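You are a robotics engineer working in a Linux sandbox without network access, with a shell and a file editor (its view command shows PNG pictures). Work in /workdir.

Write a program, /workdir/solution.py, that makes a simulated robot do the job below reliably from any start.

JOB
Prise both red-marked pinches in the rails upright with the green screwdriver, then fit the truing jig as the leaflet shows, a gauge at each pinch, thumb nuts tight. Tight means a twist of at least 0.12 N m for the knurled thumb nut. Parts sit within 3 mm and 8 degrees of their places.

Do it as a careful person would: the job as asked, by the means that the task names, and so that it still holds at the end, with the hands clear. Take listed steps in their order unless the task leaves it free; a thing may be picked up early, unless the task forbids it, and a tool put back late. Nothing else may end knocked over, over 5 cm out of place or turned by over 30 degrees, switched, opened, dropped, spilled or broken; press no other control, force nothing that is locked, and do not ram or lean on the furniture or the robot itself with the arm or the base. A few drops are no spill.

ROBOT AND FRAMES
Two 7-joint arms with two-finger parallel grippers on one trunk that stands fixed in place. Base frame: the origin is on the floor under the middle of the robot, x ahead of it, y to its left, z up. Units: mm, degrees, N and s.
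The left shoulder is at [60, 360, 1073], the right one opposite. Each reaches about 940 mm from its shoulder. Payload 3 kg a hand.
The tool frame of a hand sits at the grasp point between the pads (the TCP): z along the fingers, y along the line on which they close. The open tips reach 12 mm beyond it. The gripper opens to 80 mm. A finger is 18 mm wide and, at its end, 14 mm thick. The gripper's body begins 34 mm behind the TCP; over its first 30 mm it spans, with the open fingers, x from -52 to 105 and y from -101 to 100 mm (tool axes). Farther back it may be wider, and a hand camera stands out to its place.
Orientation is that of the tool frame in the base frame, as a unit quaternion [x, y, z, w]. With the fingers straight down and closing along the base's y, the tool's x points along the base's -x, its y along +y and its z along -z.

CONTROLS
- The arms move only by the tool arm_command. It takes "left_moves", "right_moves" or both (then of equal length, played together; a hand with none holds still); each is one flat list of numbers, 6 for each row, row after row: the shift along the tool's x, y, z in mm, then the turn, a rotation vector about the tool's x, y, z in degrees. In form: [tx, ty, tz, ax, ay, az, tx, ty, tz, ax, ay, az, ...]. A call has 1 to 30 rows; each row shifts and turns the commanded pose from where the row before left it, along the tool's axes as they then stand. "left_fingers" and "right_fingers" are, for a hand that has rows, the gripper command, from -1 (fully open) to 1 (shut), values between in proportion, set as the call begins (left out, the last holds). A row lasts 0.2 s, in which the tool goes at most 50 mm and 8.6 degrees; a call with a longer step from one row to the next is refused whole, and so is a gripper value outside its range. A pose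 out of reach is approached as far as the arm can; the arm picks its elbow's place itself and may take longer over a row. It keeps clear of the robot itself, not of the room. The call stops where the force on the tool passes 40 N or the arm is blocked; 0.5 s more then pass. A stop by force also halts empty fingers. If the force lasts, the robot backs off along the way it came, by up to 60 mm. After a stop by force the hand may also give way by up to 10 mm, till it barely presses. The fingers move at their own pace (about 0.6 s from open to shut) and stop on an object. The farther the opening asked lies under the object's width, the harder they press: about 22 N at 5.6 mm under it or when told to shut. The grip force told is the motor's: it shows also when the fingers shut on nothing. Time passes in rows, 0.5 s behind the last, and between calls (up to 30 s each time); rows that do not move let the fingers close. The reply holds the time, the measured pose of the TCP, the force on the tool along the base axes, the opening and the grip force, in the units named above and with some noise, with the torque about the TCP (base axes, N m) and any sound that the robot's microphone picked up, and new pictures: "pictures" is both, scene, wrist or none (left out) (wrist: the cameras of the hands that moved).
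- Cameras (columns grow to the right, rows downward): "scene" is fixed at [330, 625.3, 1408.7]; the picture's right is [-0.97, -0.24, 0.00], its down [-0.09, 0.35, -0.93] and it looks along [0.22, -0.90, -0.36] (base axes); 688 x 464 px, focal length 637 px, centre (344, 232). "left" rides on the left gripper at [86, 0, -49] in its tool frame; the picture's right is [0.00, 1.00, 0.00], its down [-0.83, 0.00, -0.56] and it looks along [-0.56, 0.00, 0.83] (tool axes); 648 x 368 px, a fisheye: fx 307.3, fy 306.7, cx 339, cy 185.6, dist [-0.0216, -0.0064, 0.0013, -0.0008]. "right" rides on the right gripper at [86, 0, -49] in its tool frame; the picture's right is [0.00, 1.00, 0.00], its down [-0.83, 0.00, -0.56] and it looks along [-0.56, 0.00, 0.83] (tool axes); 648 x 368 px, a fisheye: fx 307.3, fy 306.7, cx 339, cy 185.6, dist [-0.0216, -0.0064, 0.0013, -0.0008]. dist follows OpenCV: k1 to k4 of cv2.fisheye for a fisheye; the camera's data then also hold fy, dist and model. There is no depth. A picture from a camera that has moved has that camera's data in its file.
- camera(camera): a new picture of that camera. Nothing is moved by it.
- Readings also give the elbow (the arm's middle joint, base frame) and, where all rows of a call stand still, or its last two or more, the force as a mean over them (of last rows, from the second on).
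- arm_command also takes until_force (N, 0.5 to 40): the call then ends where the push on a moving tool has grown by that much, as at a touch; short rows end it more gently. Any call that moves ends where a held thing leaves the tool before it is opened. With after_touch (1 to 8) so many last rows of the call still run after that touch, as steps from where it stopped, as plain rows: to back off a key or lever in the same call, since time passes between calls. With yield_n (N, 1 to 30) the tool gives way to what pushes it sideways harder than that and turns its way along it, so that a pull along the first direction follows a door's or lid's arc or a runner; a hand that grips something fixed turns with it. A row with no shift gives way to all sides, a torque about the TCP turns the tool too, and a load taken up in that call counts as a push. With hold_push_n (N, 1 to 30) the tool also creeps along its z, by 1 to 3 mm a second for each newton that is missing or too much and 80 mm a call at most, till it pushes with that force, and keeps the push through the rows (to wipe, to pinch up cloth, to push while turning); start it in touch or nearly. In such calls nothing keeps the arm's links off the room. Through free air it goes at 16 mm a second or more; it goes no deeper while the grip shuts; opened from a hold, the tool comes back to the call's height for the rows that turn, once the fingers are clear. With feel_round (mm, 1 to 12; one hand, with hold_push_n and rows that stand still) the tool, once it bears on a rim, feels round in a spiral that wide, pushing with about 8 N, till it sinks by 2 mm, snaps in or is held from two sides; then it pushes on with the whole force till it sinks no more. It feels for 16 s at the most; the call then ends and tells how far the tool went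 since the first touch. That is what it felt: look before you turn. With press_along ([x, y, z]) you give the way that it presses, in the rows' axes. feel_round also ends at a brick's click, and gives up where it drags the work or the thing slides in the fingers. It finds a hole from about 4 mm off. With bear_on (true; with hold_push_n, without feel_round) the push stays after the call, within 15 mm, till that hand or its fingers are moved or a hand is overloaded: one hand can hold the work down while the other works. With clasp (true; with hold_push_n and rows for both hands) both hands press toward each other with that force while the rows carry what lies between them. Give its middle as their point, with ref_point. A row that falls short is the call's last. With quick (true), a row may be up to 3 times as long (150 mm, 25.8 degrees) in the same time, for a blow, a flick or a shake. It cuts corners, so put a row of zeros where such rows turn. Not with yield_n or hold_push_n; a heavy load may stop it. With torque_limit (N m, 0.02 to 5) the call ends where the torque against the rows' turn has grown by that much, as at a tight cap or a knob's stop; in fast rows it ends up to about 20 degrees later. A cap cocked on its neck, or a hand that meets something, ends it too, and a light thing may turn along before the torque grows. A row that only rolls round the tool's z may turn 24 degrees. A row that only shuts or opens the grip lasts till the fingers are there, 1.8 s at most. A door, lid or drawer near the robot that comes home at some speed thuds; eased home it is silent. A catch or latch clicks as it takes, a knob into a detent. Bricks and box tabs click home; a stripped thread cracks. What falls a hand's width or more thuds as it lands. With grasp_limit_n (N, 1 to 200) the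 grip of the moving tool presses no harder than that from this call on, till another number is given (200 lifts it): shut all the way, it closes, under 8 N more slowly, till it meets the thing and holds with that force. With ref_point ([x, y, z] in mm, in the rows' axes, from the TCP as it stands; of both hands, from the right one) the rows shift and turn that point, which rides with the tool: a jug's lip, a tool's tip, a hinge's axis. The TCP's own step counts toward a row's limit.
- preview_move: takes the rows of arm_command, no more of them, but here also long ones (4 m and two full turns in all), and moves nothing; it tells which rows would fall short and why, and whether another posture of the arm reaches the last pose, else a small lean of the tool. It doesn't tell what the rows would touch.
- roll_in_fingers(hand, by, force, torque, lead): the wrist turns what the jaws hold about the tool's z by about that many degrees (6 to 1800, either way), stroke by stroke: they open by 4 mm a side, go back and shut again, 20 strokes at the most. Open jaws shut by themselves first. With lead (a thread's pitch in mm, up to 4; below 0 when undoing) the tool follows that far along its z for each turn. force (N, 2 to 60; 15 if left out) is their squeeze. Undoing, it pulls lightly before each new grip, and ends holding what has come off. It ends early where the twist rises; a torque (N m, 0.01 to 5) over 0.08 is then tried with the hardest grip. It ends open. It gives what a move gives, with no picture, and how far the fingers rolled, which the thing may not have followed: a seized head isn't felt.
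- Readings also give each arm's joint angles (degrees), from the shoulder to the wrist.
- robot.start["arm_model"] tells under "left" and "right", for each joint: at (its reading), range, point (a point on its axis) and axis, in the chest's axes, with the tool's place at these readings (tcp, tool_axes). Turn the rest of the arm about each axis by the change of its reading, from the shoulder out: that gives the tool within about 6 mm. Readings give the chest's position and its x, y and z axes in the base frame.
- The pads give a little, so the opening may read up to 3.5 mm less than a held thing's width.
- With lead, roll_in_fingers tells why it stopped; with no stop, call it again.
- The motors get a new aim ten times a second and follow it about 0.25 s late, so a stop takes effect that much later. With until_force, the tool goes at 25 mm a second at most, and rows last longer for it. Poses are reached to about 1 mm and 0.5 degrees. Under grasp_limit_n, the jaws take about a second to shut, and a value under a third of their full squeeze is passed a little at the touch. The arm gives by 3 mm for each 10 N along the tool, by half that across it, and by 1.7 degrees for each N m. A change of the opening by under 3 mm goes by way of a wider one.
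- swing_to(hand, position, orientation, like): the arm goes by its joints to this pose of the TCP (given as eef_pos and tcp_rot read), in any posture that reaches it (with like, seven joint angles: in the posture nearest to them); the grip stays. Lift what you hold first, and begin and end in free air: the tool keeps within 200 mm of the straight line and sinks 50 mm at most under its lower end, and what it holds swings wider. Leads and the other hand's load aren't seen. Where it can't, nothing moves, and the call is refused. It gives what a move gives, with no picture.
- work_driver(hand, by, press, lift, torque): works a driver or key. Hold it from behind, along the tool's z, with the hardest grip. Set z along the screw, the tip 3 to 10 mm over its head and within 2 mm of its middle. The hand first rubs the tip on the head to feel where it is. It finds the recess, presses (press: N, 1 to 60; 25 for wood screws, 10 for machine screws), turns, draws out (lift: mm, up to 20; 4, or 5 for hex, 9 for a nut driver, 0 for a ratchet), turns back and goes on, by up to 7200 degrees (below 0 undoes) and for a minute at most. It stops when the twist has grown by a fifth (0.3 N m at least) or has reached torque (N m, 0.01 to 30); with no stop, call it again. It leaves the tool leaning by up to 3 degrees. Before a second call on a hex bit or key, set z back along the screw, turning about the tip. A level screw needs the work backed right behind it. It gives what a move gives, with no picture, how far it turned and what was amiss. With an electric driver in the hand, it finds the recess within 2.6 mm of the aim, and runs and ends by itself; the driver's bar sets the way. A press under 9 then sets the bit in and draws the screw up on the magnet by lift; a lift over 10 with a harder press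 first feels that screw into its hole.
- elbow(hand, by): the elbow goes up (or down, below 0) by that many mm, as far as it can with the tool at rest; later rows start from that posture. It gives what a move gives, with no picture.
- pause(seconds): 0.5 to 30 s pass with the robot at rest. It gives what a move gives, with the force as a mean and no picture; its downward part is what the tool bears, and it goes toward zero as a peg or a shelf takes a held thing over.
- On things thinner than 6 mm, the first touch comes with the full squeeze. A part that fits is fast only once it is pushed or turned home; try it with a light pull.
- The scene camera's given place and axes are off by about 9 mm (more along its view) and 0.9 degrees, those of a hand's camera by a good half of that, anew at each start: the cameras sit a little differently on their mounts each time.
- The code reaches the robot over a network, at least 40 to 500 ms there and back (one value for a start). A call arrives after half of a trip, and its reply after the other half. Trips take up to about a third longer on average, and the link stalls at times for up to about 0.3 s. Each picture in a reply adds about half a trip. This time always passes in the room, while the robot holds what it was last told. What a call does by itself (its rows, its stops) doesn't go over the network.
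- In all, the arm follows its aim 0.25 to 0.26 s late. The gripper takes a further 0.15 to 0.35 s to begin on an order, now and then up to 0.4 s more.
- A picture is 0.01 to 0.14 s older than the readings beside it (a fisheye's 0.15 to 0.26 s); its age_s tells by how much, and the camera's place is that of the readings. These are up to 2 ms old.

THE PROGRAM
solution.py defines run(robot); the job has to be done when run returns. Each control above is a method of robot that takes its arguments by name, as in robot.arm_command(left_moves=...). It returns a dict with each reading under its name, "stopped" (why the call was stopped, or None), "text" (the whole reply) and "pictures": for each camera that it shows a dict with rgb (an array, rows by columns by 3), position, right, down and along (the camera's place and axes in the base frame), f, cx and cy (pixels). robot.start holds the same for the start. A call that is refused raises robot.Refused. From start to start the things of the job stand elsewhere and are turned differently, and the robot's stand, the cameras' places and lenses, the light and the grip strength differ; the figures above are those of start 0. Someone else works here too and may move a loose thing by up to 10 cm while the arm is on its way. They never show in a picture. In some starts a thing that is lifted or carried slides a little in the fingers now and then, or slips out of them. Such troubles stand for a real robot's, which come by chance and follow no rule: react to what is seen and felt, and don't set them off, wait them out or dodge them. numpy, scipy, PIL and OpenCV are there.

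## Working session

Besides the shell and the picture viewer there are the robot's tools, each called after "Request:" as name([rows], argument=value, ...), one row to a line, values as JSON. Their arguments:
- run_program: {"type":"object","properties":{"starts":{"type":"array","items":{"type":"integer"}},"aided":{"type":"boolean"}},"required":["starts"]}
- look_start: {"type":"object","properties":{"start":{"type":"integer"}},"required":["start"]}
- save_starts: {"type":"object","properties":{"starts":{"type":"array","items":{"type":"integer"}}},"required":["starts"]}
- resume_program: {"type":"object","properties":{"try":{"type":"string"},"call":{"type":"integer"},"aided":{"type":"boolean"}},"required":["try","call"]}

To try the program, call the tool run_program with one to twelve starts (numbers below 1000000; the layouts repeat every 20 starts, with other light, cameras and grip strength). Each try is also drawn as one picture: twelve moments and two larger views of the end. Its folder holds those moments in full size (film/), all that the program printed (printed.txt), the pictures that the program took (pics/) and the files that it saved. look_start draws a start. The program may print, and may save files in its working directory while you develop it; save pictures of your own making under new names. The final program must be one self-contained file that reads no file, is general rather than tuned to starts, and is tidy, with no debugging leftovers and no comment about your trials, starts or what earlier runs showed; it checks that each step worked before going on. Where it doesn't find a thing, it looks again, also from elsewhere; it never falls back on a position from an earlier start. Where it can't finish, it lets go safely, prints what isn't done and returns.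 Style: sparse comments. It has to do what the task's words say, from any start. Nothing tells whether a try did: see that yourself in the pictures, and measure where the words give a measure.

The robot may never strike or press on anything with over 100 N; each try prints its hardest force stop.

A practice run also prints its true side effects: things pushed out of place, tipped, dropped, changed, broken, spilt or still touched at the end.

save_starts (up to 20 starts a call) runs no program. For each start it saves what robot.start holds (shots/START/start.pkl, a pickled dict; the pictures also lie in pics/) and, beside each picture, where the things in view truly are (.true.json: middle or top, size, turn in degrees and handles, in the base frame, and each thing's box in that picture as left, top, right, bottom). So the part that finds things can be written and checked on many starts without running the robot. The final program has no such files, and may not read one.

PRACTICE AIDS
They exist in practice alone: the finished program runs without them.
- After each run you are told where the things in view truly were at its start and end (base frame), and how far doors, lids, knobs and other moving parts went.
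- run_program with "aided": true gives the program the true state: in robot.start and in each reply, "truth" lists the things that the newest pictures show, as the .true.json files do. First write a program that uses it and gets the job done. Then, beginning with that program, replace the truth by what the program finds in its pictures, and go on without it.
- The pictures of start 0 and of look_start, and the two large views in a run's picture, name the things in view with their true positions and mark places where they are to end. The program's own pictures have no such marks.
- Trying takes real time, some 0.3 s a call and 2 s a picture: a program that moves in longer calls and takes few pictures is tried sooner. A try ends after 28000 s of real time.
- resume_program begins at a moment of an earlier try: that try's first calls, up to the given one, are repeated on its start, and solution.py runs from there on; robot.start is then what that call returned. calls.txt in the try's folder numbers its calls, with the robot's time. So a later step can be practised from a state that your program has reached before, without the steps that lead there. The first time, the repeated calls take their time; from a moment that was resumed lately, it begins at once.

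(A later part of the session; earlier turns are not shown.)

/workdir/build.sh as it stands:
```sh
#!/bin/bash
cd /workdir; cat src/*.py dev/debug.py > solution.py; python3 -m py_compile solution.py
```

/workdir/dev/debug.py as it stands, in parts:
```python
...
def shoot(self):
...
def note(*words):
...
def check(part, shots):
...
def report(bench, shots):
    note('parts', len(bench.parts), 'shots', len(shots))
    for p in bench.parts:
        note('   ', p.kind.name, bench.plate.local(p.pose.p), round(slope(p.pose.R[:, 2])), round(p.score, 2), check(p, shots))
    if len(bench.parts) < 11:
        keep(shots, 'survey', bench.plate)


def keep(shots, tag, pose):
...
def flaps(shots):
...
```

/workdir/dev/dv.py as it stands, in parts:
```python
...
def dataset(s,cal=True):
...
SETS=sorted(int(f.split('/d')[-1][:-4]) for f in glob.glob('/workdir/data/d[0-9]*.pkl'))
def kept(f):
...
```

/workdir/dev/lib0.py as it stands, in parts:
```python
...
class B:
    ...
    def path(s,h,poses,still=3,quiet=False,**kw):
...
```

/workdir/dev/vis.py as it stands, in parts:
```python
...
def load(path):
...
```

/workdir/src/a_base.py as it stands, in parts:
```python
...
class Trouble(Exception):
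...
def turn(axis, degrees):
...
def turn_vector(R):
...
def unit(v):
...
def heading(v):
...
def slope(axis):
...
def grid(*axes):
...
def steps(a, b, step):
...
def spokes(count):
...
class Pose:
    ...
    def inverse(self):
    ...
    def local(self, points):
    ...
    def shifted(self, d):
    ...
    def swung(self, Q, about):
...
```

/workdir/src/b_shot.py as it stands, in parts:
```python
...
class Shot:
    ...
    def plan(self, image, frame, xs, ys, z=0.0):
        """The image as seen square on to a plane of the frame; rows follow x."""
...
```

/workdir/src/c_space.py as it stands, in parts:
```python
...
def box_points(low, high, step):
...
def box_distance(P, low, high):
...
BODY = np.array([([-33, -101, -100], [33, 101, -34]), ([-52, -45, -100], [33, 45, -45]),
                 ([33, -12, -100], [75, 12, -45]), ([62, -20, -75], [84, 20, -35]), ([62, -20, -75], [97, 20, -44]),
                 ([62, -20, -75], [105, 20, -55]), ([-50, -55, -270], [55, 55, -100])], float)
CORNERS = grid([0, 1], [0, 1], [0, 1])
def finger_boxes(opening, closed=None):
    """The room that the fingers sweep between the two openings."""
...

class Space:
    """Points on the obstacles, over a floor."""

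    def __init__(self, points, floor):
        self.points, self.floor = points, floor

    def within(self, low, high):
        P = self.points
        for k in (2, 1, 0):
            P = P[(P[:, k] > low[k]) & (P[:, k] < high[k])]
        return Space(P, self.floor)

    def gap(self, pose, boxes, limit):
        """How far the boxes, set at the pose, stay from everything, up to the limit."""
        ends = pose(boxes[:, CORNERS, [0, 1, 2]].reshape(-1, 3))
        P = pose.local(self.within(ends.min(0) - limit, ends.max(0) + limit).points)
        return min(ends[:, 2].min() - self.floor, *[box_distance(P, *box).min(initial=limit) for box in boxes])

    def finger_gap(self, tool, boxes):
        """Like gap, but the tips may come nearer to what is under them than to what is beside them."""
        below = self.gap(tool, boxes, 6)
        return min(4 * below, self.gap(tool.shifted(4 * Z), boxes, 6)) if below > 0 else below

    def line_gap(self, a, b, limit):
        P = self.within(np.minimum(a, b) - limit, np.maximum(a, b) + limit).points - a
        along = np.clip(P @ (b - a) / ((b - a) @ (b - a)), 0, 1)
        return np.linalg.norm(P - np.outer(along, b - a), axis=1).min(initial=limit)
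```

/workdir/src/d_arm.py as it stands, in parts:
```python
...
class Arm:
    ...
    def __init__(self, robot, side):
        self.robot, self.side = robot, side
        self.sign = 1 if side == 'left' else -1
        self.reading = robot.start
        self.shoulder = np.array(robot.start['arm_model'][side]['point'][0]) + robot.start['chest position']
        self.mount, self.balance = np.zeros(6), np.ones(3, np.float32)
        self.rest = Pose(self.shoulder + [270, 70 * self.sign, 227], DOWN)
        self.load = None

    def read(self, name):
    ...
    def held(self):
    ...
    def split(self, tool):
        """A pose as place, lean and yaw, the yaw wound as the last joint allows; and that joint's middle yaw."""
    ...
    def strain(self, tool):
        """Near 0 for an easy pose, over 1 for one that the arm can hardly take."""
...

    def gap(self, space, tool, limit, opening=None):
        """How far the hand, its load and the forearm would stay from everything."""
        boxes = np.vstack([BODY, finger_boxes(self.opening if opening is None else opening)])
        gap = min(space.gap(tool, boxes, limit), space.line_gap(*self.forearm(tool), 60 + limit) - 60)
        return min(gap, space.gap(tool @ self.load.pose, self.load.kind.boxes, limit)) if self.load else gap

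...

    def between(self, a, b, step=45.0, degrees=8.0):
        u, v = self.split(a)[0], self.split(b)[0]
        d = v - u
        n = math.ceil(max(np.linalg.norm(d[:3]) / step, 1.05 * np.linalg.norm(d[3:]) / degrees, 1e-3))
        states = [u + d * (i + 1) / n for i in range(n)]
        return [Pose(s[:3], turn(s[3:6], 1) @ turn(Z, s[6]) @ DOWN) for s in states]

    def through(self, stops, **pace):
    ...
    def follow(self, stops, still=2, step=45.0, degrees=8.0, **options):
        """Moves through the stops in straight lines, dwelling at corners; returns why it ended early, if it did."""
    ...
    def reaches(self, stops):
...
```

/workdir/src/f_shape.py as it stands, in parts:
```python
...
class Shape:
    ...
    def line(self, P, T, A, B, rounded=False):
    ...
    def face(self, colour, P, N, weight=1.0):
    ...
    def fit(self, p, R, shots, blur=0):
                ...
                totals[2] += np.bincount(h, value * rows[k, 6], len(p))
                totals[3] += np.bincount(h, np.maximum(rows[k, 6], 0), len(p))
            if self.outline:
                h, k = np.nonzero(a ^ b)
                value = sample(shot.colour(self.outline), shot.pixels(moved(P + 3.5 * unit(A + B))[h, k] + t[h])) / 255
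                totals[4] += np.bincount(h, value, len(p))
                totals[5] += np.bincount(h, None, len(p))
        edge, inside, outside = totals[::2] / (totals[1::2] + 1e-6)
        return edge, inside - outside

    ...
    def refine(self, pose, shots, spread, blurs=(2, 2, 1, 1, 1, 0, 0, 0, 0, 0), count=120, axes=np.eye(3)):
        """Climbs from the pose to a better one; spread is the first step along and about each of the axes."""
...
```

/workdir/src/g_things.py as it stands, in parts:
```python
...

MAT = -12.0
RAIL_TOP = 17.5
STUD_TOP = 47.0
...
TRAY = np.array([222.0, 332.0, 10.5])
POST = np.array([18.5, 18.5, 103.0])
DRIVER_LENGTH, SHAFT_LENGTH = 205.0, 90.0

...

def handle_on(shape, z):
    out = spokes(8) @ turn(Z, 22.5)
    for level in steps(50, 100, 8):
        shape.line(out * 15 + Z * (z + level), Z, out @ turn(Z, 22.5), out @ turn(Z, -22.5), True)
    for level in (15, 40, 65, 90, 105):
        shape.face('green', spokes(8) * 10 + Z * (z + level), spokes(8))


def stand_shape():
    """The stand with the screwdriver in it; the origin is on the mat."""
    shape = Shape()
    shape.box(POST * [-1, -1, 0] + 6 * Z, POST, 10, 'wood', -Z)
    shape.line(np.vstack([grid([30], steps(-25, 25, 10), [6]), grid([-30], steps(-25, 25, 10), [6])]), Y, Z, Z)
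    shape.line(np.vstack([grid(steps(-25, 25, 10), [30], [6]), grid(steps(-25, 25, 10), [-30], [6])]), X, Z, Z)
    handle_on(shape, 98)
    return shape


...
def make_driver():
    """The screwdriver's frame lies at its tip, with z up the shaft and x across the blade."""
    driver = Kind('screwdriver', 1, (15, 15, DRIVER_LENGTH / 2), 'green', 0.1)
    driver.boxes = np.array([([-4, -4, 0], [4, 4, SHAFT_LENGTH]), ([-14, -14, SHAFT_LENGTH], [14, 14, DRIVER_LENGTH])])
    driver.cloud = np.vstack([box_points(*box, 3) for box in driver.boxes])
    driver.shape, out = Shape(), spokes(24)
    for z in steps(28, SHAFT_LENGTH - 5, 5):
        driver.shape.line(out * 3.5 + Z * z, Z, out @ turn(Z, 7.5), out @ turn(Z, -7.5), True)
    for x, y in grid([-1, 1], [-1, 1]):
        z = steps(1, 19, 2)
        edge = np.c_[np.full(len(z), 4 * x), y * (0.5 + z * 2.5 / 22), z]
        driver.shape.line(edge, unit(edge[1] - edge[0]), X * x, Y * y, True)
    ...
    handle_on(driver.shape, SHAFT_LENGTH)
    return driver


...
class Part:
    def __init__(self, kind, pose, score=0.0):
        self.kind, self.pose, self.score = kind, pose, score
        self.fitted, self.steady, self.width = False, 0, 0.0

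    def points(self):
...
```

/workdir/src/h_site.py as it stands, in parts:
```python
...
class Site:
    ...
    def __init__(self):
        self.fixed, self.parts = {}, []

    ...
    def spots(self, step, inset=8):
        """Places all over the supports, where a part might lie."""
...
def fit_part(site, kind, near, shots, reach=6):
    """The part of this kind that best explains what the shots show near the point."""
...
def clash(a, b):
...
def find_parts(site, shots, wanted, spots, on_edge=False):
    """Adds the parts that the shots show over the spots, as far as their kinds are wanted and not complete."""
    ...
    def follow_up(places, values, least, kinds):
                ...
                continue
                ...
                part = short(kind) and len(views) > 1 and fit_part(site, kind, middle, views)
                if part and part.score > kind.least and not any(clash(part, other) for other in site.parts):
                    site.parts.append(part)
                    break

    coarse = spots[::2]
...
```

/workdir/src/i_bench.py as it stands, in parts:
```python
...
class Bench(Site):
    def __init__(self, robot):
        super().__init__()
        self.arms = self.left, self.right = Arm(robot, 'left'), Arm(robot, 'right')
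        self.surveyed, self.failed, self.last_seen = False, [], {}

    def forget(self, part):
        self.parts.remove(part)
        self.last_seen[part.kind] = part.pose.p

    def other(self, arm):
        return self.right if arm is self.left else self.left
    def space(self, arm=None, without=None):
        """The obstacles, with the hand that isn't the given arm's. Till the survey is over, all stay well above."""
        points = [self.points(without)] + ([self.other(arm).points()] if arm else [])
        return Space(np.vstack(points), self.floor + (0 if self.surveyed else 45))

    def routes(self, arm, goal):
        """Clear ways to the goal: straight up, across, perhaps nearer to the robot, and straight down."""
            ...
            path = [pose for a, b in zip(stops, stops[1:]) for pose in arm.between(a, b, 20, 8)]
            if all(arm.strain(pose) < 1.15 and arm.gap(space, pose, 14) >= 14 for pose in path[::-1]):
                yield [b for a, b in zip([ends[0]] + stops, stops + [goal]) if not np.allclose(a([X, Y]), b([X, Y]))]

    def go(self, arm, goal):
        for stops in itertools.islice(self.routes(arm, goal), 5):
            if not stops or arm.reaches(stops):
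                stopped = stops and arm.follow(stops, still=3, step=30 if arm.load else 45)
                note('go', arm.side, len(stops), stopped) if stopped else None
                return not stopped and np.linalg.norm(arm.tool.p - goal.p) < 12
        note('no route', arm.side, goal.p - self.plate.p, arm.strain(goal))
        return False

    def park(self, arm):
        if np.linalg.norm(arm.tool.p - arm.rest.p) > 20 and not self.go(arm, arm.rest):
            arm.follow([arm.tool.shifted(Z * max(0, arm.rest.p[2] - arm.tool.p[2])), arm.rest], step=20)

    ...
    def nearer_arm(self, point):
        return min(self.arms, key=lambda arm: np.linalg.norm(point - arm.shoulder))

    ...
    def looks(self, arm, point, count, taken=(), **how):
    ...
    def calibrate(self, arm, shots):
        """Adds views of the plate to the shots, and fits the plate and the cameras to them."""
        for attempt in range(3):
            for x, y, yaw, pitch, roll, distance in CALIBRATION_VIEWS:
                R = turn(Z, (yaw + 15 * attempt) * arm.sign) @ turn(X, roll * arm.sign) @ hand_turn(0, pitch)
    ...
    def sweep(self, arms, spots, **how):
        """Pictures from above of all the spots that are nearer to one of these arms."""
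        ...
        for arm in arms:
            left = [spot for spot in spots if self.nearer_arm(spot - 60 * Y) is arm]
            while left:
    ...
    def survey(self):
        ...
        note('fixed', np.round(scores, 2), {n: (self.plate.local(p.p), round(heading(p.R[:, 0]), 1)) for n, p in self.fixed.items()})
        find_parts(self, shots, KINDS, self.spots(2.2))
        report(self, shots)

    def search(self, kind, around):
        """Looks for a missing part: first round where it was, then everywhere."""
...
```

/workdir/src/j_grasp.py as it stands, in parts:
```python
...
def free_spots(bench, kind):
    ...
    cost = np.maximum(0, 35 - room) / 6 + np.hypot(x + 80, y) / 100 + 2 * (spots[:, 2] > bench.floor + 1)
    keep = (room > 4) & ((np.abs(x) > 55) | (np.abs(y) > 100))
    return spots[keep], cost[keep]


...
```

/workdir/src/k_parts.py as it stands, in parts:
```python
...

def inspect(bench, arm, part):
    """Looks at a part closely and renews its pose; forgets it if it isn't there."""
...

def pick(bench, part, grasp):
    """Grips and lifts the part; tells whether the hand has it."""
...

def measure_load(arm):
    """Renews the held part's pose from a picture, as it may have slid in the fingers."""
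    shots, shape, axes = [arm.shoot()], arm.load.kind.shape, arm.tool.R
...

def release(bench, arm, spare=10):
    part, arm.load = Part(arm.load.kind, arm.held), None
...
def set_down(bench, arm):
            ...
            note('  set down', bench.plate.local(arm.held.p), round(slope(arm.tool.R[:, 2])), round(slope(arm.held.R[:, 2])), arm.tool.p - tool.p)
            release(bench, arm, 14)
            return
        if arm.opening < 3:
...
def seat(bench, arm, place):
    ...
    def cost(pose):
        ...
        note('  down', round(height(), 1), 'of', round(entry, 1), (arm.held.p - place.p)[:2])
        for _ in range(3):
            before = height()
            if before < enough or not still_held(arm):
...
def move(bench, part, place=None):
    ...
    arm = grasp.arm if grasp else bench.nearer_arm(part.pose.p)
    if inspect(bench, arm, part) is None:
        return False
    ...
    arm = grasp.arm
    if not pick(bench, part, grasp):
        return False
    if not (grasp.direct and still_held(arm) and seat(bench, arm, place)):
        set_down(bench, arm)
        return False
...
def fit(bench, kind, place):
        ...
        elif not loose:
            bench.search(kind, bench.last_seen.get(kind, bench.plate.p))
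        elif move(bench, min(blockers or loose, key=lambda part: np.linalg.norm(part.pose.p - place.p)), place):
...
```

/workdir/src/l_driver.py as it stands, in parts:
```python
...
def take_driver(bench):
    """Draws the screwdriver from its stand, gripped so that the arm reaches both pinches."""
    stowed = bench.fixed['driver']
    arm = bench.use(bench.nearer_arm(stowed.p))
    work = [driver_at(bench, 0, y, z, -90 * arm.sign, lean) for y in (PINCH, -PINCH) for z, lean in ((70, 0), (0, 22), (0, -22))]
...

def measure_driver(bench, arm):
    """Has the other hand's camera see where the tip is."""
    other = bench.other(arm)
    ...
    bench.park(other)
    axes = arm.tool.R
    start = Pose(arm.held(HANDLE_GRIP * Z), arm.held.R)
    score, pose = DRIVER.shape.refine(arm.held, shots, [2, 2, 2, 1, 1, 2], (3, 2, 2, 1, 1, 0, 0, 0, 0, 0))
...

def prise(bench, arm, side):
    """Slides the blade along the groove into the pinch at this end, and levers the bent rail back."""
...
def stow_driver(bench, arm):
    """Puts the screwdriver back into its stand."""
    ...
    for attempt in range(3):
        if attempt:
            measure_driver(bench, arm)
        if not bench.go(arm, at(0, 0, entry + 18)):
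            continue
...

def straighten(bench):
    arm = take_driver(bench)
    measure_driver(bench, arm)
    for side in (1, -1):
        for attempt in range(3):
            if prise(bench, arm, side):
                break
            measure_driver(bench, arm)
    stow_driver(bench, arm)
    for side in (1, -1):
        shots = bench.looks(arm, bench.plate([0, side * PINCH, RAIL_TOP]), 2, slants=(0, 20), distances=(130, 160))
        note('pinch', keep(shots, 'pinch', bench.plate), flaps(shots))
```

View /workdir/v/a.png

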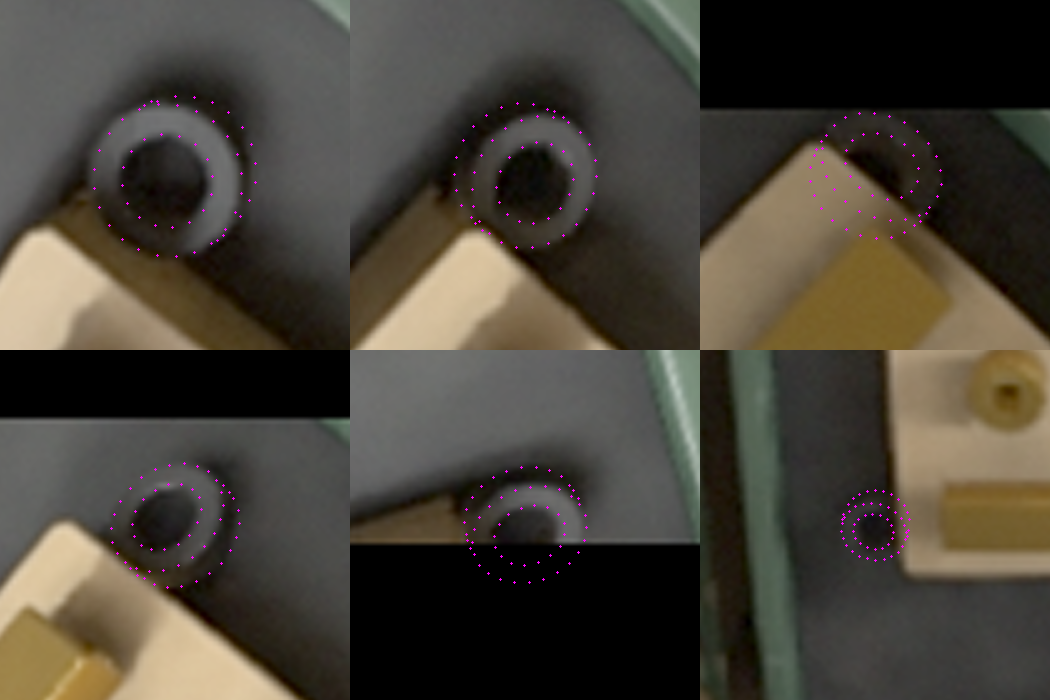

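```bash
cd /workdir; cat > /tmp/ed.py <<'E'
import re
def sub(f,a,b,n=1):
    p='/workdir/'+(f if '/' in f else 'src/'+f+'.py'); s=open(p).read()
    assert s.count(a)>=1,(f,a[:60]); assert n==0 or s.count(a)==n,(f,a[:60],s.count(a))
    open(p,'w').write(s.replace(a,b))
def between(f,a,b,new):
    p='/workdir/'+(f if '/' in f else 'src/'+f+'.py'); s=open(p).read()
    i=s.index(a); j=len(s) if b is None else s.index(b,i+1)
    open(p,'w').write(s[:i]+new+s[j:])
E
cp /tmp/ed.py dev/ed.py; cat > /tmp/e1.py <<'E'
exec(open('/workdir/dev/ed.py').read())
# space with a wall
between('c_space','class Space:','    def finger_gap','''class Space:
    """Points on the obstacles, over a floor and left of a wall."""

    def __init__(self, points, floor, wall):
        self.points, self.floor, self.wall = points, floor, wall

    def within(self, low, high):
        P = self.points
        for k in (2, 1, 0):
            P = P[(P[:, k] > low[k]) & (P[:, k] < high[k])]
        return Space(P, self.floor, self.wall)

    def gap(self, pose, boxes, limit):
        """How far the boxes, set at the pose, stay from everything, up to the limit."""
        ends = pose(boxes[:, CORNERS, [0, 1, 2]].reshape(-1, 3))
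        low, high = ends.min(0), ends.max(0)
        P = pose.local(self.within(low - limit, high + limit).points)
        return min(low[2] - self.floor, low[1] - self.wall, *[box_distance(P, *box).min(initial=limit) for box in boxes])

''')
sub('d_arm','''        self.shoulder = np.array(robot.start['arm_model'][side]['point'][0]) + robot.start['chest position']
''','''        self.model = {name: np.array(value) for name, value in robot.start['arm_model'][side].items()}
        self.chest = Pose(robot.start['chest position'])
        self.shoulder = self.chest(self.model['point'][0])
''')
sub('d_arm','[270, 70 * self.sign, 227]','[270, 20 * self.sign, 227]')
between('d_arm','    def gap(self, space','    def between','''    def gap(self, space, tool, limit, opening=None, forearm=None):
        """How far the hand, its load and the forearm would stay from everything."""
        boxes = np.vstack([BODY, finger_boxes(self.opening if opening is None else opening)])
        wrist, middle = forearm or self.forearm(tool)
        gap = min(space.gap(tool, boxes, limit), space.line_gap(wrist, middle, 60 + limit) - 60, wrist[1] - space.wall - 100)
        return min(gap, space.gap(tool @ self.load.pose, self.load.kind.boxes, limit)) if self.load else gap

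    def linkage(self, angles):
        """The tool's pose, and each joint's place and axis, at these joint angles."""
        moved, places, axes = self.chest, [], []
        for point, axis, change in zip(self.model['point'], self.model['axis'], angles - self.model['at']):
            places.append(moved(point))
            axes.append(moved.R @ axis)
            moved = moved @ Pose([0, 0, 0]).swung(turn(axis, change), point)
        return moved @ Pose(self.model['tcp'], self.model['tool_axes'].T), np.array(places), np.array(axes)

    def manages(self, space, path):
        """Whether the joints stay in range and the links clear, when the joints turn as little as the path allows."""
        angles, (low, high) = self.read('joint angles'), self.model['range'].T
        slack = min(4, (angles - low).min() - 1, (high - angles).min() - 1)
        for goal in path:
            for _ in range(2):
                tool, places, axes = self.linkage(angles)
                jacobian = np.vstack([np.cross(axes, tool.p - places).T / 300, axes.T])
                miss = np.r_[np.degrees(goal.p - tool.p) / 300, turn_vector(goal.R @ tool.R.T)]
                angles = angles + np.linalg.pinv(jacobian) @ miss
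            elbow, wrist = places[3:5]
            if (angles < low + slack).any() or (angles > high - slack).any() or np.linalg.norm(miss) > 2:
                return False
            if min(elbow[1], wrist[1]) < space.wall + 95 or space.line_gap(wrist, (wrist + elbow) / 2, 60) < 60:
                return False
        return True

    def raise_elbow(self):
        """The elbow strays sideways from move to move; this brings it back up."""
        shoulder, _, _, elbow, wrist, _, _ = self.linkage(self.read('joint angles'))[1]
        if abs((elbow - shoulder) @ unit(np.cross(wrist - shoulder, Z))) > 60:
            self.reading = self.robot.elbow(hand=self.side, by=200)
            note('elbow', self.side, elbow, self.read('elbow'), self.reading['stopped'])

    def points(self):
        hand = [self.tool(box_points(*box, 15)) for box in np.vstack([BODY, finger_boxes(self.opening)])]
        ball = 55 * unit(box_points([-1, -1, -1], [1, 1, 1], 0.7))
        forearm = [p + ball for p in np.linspace(*self.linkage(self.read('joint angles'))[1][3:5], 8)]
        return np.vstack(hand + forearm + ([self.held(self.load.kind.cloud)] if self.load else []))

''')
sub('d_arm','limit, opening=None, forearm=None):','limit, opening=None):')
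sub('d_arm','forearm or self.forearm(tool)','self.forearm(tool)')
sub('i_bench',"self.floor + (0 if self.surveyed else 45))","self.floor + (0 if self.surveyed else 45), self.plate.p[1] + WALL)")
sub('g_things',"MAT = -12.0\n","MAT, WALL = -12.0, -580.0\n")
between('i_bench','            if all(arm.strain(pose) < 1.15','    def park','''            if all(arm.strain(pose) < 1.15 and arm.gap(space, pose, 14) >= 14 for pose in path[::-1]):
                stops = [b for a, b in zip([ends[0]] + stops, stops + [goal]) if not np.allclose(a([X, Y]), b([X, Y]))]
                if arm.manages(space, arm.through(stops)):
                    yield stops

    def go(self, arm, goal):
        arm.raise_elbow()
        for stops in itertools.islice(self.routes(arm, goal), 5):
            if not stops or arm.reaches(stops):
                stopped = stops and arm.follow(stops, still=3, step=30 if arm.load else 45)
                return not stopped and np.linalg.norm(arm.tool.p - goal.p) < 12
        note('no route', arm.side, goal.p - self.plate.p, arm.split(goal)[0][3:], round(arm.strain(goal), 2))
        return False

''')
# shapes
sub('g_things','POST = np.array([18.5, 18.5, 103.0])','POST = np.array([19.0, 19.0, 108.0])')
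sub('g_things','205.0, 90.0','205.0, 100.0')
between('g_things','def handle_on','def stand_shape','')
sub('g_things','''    handle_on(shape, 98)
''','''    out = spokes(8) @ turn(Z, 22.5)
    for z in steps(148, 198, 8):
        shape.line(out * 15 + Z * z, Z, out @ turn(Z, 22.5), out @ turn(Z, -22.5), True)
    for z in (118, 138, 163, 188, 203):
        shape.face('green', spokes(8) * 10 + Z * z, spokes(8))
''')
between('g_things','    for z in steps(28, SHAFT','    return driver','''    for z in steps(32, SHAFT_LENGTH - 5, 5):
        driver.shape.line(out * 3.5 + Z * z, Z, out @ turn(Z, 7.5), out @ turn(Z, -7.5), True)
    for x, y in grid([-1, 1], [-1, 1]):
        z = steps(1, 25, 2)
        edge = np.c_[np.full(len(z), 4 * x), y * (0.4 + z / 9), z]
        driver.shape.line(edge, unit(edge[1] - edge[0]), X * x, Y * y, True)
    driver.shape.line(grid([-2.5, 0, 2.5], [0], [0]), X, Y, -Y)
''')
sub('f_shape','return edge, inside - outside','return edge, inside - outside if self.faces else np.ones(len(p))')
sub('g_things',"'green', 0.1)","'green', 0.25)")
sub('g_things','''        self.fitted, self.steady, self.width = False, 0, 0.0
''','''        self.fitted, self.steady, self.misses, self.width = False, 0, 0, 0.0

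    @property
    def margin(self):
        """By how much the score passes what is needed; straight edges on the mat resemble a spacer on edge."""
        return self.score - self.kind.least - 0.1 * (self.kind is SPACER and slope(self.pose.R[:, 2]) > 30)
''')
# finding
sub('h_site','self.fixed, self.parts = {}, []','self.fixed, self.parts, self.suspects = {}, [], []')
sub('h_site','''                if part and part.score > kind.least and not any(clash(part, other) for other in site.parts):
                    site.parts.append(part)
                    break
''','''                if part and part.margin > -0.15 and not any(clash(part, other) for other in site.parts):
                    (site.parts if part.margin > 0.02 else site.suspects).append(part)
                    if part.margin > 0.02:
                        break
''')
between('i_bench','    def search(self, kind',None,'''    def inspect(self, arm, part):
        """Looks at a part closely and renews its pose; forgets it if it isn't there."""
        plain = slope(part.pose.R[:, 2]) < 3 and part.margin > 0.1
        shots = self.looks(self.use(arm), part.pose.p, 2 if plain else 3, without=part)
        if len(shots) < 2:
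            return True
        seen = fit_part(self, part.kind, part.pose.p, shots)
        score, pose = part.kind.shape.refine(part.pose, shots, [1, 1, 1, 2, 2, 2])
        if score > seen.score + 0.15:
            seen = Part(part.kind, pose, score)
        note('inspect', part.kind.name, arm.side, self.plate.local(seen.pose.p), round(slope(seen.pose.R[:, 2])), round(seen.score, 2), check(seen, shots))
        if seen.margin < 0.04 * part.misses - 0.02 or any(clash(seen, other) for other in self.parts if other is not part):
            note('  forget', keep(shots, 'forget', part.pose))
            self.forget(part)
            return False
        part.steady = part.steady + 1 if np.linalg.norm(seen.pose.p - part.pose.p) < 3 else 0
        part.pose, part.score = seen.pose, seen.score
        return True

    def follow_suspects(self, kind):
        """Looks closely at the likeliest of the doubtful finds; tells whether one was a part."""
        suspects = sorted((part for part in self.suspects if part.kind is kind), key=lambda part: -part.margin)
        self.suspects = [part for part in self.suspects if part.kind is not kind]
        fresh = lambda part: not any(clash(part, other) for other in self.parts + self.dismissed)
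        for part in itertools.islice(filter(fresh, suspects), 3):
            self.parts.append(part)
            if self.inspect(self.nearer_arm(part.pose.p), part):
                return True
            self.dismissed.append(part)
        return False

    def search(self, kind):
        """Looks for a missing part: first round where it was last seen, if it was, then everywhere."""
        count, around = len(self.parts), self.last_seen.pop(kind, None)
        near = lambda P, limit: P if limit > 500 else P[np.linalg.norm((P - around)[:, :2], axis=1) < limit]
        if around is None and self.follow_suspects(kind):
            return
        for radius, slant in [(0, 25), (130, 0)] * (around is not None) + [(1000, 0), (1000, 25)]:
            if radius:
                shots = self.sweep(self.arms, near(self.spots(90 if radius < 200 else 110, 20), radius), slants=(slant, 20))
            else:
                shots = self.looks(self.use(self.nearer_arm(around)), around, 3, distances=(210, 260))
            find_parts(self, shots, [kind], near(self.spots(2.2), radius + 110), True)
            note('search', kind.name, radius, len(shots), [(self.plate.local(p.pose.p), round(p.score, 2)) for p in self.parts[count:] + self.suspects], keep(shots, 'search', self.plate))
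            if len(self.parts) > count or self.follow_suspects(kind):
                return
        raise Trouble('a %s was not found' % kind.name)
''')
sub('i_bench','self.surveyed, self.failed, self.last_seen = False, [], {}','self.surveyed, self.last_seen = False, {}\n        self.dismissed, self.failed, self.used_spots = [], [], []')
sub('i_bench','return min(self.arms, key=lambda arm: np.linalg.norm(point - arm.shoulder))','return self.left if point[1] > 60 else self.right')
sub('i_bench','self.nearer_arm(spot - 60 * Y)','self.nearer_arm(spot)')
sub('i_bench','''        self.parts.remove(part)
        self.last_seen[part.kind] = part.pose.p
''','''        self.parts.remove(part)
        if part.margin > 0.02:
            self.last_seen[part.kind] = part.pose.p
''')
sub('i_bench',"find_parts(self, shots, KINDS, self.spots(2.2))","find_parts(self, shots, KINDS, self.spots(2.2))")
between('k_parts','def inspect(bench','def pick','')
sub('k_parts','if inspect(bench, arm, part) is None:','if not bench.inspect(arm, part):')
sub('k_parts','bench.search(kind, bench.last_seen.get(kind, bench.plate.p))','bench.search(kind)')
sub('k_parts','''    if not pick(bench, part, grasp):
        return False
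''','''    if not pick(bench, part, grasp):
        part.misses += 1
        return False
''')
between('k_parts','def measure_load','def release','''def measure_load(bench, arm, surely):
    """Sees whether the held part has slid in the fingers; if so, the other hand's camera helps to find where to."""
    shots, kind, axes = [arm.shoot()], arm.load.kind, arm.tool.R
    score, pose = kind.shape.refine(arm.held, shots, [1.5, 0, 0, 0, 0, 0], (2, 1, 0, 0, 0), 40, axes)
    note('  load', round(score, 2), arm.held.local(pose.p), check(Part(kind, arm.held), shots))
    if surely or score < kind.least - 0.25 or np.linalg.norm(pose.p - arm.held.p) > 2:
        shots += bench.looks(bench.other(arm), arm.held.p, 2, shots, slants=(55, 68), distances=(170, 220))[1:]
        bench.park(bench.other(arm))
        score, pose = max((kind.shape.refine(arm.held, shots, [d, 0.3, d, 0, 3 * d, 0], axes=axes) for d in (1, 3)), key=lambda fit: fit[0])
        note('  load*', len(shots), round(score, 2), arm.held.local(pose.p), round(slope(pose.R[:, 2]), 1), check(Part(kind, pose), shots), keep(shots, 'load', arm.held))
        if len(shots) > 1 and score > kind.least - 0.2:
            arm.load.pose = arm.tool.inverse() @ pose


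''')
sub('k_parts','        measure_load(arm)\n','        measure_load(bench, arm, attempt > 0)\n')
sub('k_parts','''            release(bench, arm, 14)
''','''            bench.used_spots.append(release(bench, arm, 14).pose.p)
''')
sub('j_grasp','''    keep = (room > 4) & ((np.abs(x) > 55) | (np.abs(y) > 100))
    return spots[keep], cost[keep]
''','''    cost += np.maximum(0, 130 - cKDTree(points[points[:, 2] > bench.floor + 65, :2]).query(spots[:, :2])[0]) / 15
    cost += sum(1.5 * (np.linalg.norm(spots - used, axis=1) < 20) for used in bench.used_spots[-2:])
    free = (room > 4) & ((np.abs(x) > 55) | (np.abs(y) > 100))
    return spots[free], cost[free]
''')
# driver
between('l_driver','    axes = arm.tool.R\n','def prise','''    score, pose = DRIVER.shape.refine(arm.held, shots, [2, 2, 1, 1, 1, 2], (3, 2, 2, 1, 1, 0, 0, 0, 0, 0))
    note('driver', len(shots), round(score, 2), arm.held.local(pose.p), turn_vector(arm.held.R.T @ pose.R), keep(shots, 'driver', arm.held))
    if len(shots) > 1 and score > DRIVER.least:
        arm.load.pose = arm.tool.inverse() @ pose


def pinch_angle(bench, arm, side):
    """How far the red piece of rail leans into the groove, seen from straight above."""
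    for shot in bench.looks(bench.use(arm), bench.plate([0, side * PINCH, RAIL_TOP]), 1, slants=(0, 15), distances=(130, 170)):
        across = steps(-6, 8, 0.1)
        red = shot.plan(shot.rgb @ np.float32([1, -0.5, -0.5]), bench.plate, -side * across, side * PINCH + steps(-11, 11, 1), RAIL_TOP)
        red = np.median(red, 1)
        edge = across[np.argmax(red > red.max() / 2)]
        note('pinch', side, round(edge, 2), round(red.max()), bench.plate.local(shot.eye.p), flaps([shot]))
        if red.max() > 15:
            return math.degrees((3.0 - edge) / (RAIL_TOP - 3))
    return None


''')
between('l_driver','def straighten',None,'''def straighten(bench):
    arm = take_driver(bench)
    for side in (1, -1):
        for attempt in range(4):
            if attempt or side > 0:
                measure_driver(bench, arm)
            if prise(bench, arm, side):
                angle = pinch_angle(bench, bench.other(arm), side)
                bench.use(arm)
                if angle is not None and angle < 2.5:
                    break
        else:
            raise Trouble('a pinch did not come upright')
    stow_driver(bench, arm)
''')
sub('l_driver','''        if attempt:
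            measure_driver(bench, arm)
        if not bench.go(arm, at(0, 0''','''        measure_driver(bench, arm)
        if not bench.go(arm, at(0, 0''')
sub('l_driver','''    for attempt in range(3):
        measure_driver''','''    for _ in range(3):
        measure_driver''')
sub('l_driver',"arm = bench.use(bench.nearer_arm(stowed.p))","arm = bench.use(min(bench.arms, key=lambda arm: np.linalg.norm(stowed.p - arm.shoulder)))")
sub('dev/debug.py',"    for p in bench.parts:\n","    for p in bench.parts + bench.suspects:\n")
sub('dev/debug.py',"round(p.score, 2), check(p, shots))","round(p.score, 2), check(p, shots), '?' * (p in bench.suspects))")
E
python3 /tmp/e1.py && ./build.sh; cat > dev/t23.py <<'E'
exec(open('/workdir/dev/dv.py').read())
S,pose,site=kept('/workdir/data/r016/driver002.pkl')
for d in ([0,0,0],[3,0,0],[0,3,2],[-5,2,-3]):
    sc,p=DRIVER.shape.refine(pose.shifted(d),S,[2,2,1,1,1,2],(3,2,2,1,1,0,0,0,0,0)); print(round(sc,2),pose.local(p.p),turn_vector(pose.R.T@p.R))
for s in SETS[:10]:
    S,plate,T=dataset(s); st=Pose(plate([30,225,-12])); sc,p=stand_shape().refine(st.shifted([2,-2,0]),[x for x in S if x.tag=='sd'],[3,3,0,0,0,1]); print(s,round(sc,2),st.local(p.p),round(heading(p.R[:,0]),1))
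E
OMP_NUM_THREADS=1 python3 dev/t23.py
```

```text
0.52 [ 0.39 -0.14  1.79] [ 0.14  0.19 -0.98]
0.52 [ 0.4  -0.17  2.  ] [ 0.08  0.11 -0.77]
0.52 [ 0.34 -0.23  1.86] [ 0.06  0.22 -1.39]
0.5 [ 0.37 -0.22  0.87] [ 0.03  0.11 -1.11]
20 0.4 [-0.14  0.18  0.  ] -1.3
21 0.4 [-0.14 -0.11  0.  ] -1.1
22 0.43 [-0.03  0.45  0.  ] -1.6
23 0.4 [-0.6  -0.14  0.  ] -0.9
25 0.43 [-0.37  0.27  0.  ] -0.6
26 0.36 [-0.49 -0.14  0.  ] -0.8
27 0.42 [-0.09  0.57  0.  ] -1.2
28 0.4 [-0.22 -0.02  0.  ] -0.7
30 0.41 [-0.04 -0.04  0.  ] -1.1
31 0.37 [-0.32 -0.12  0.  ] -0.9
```

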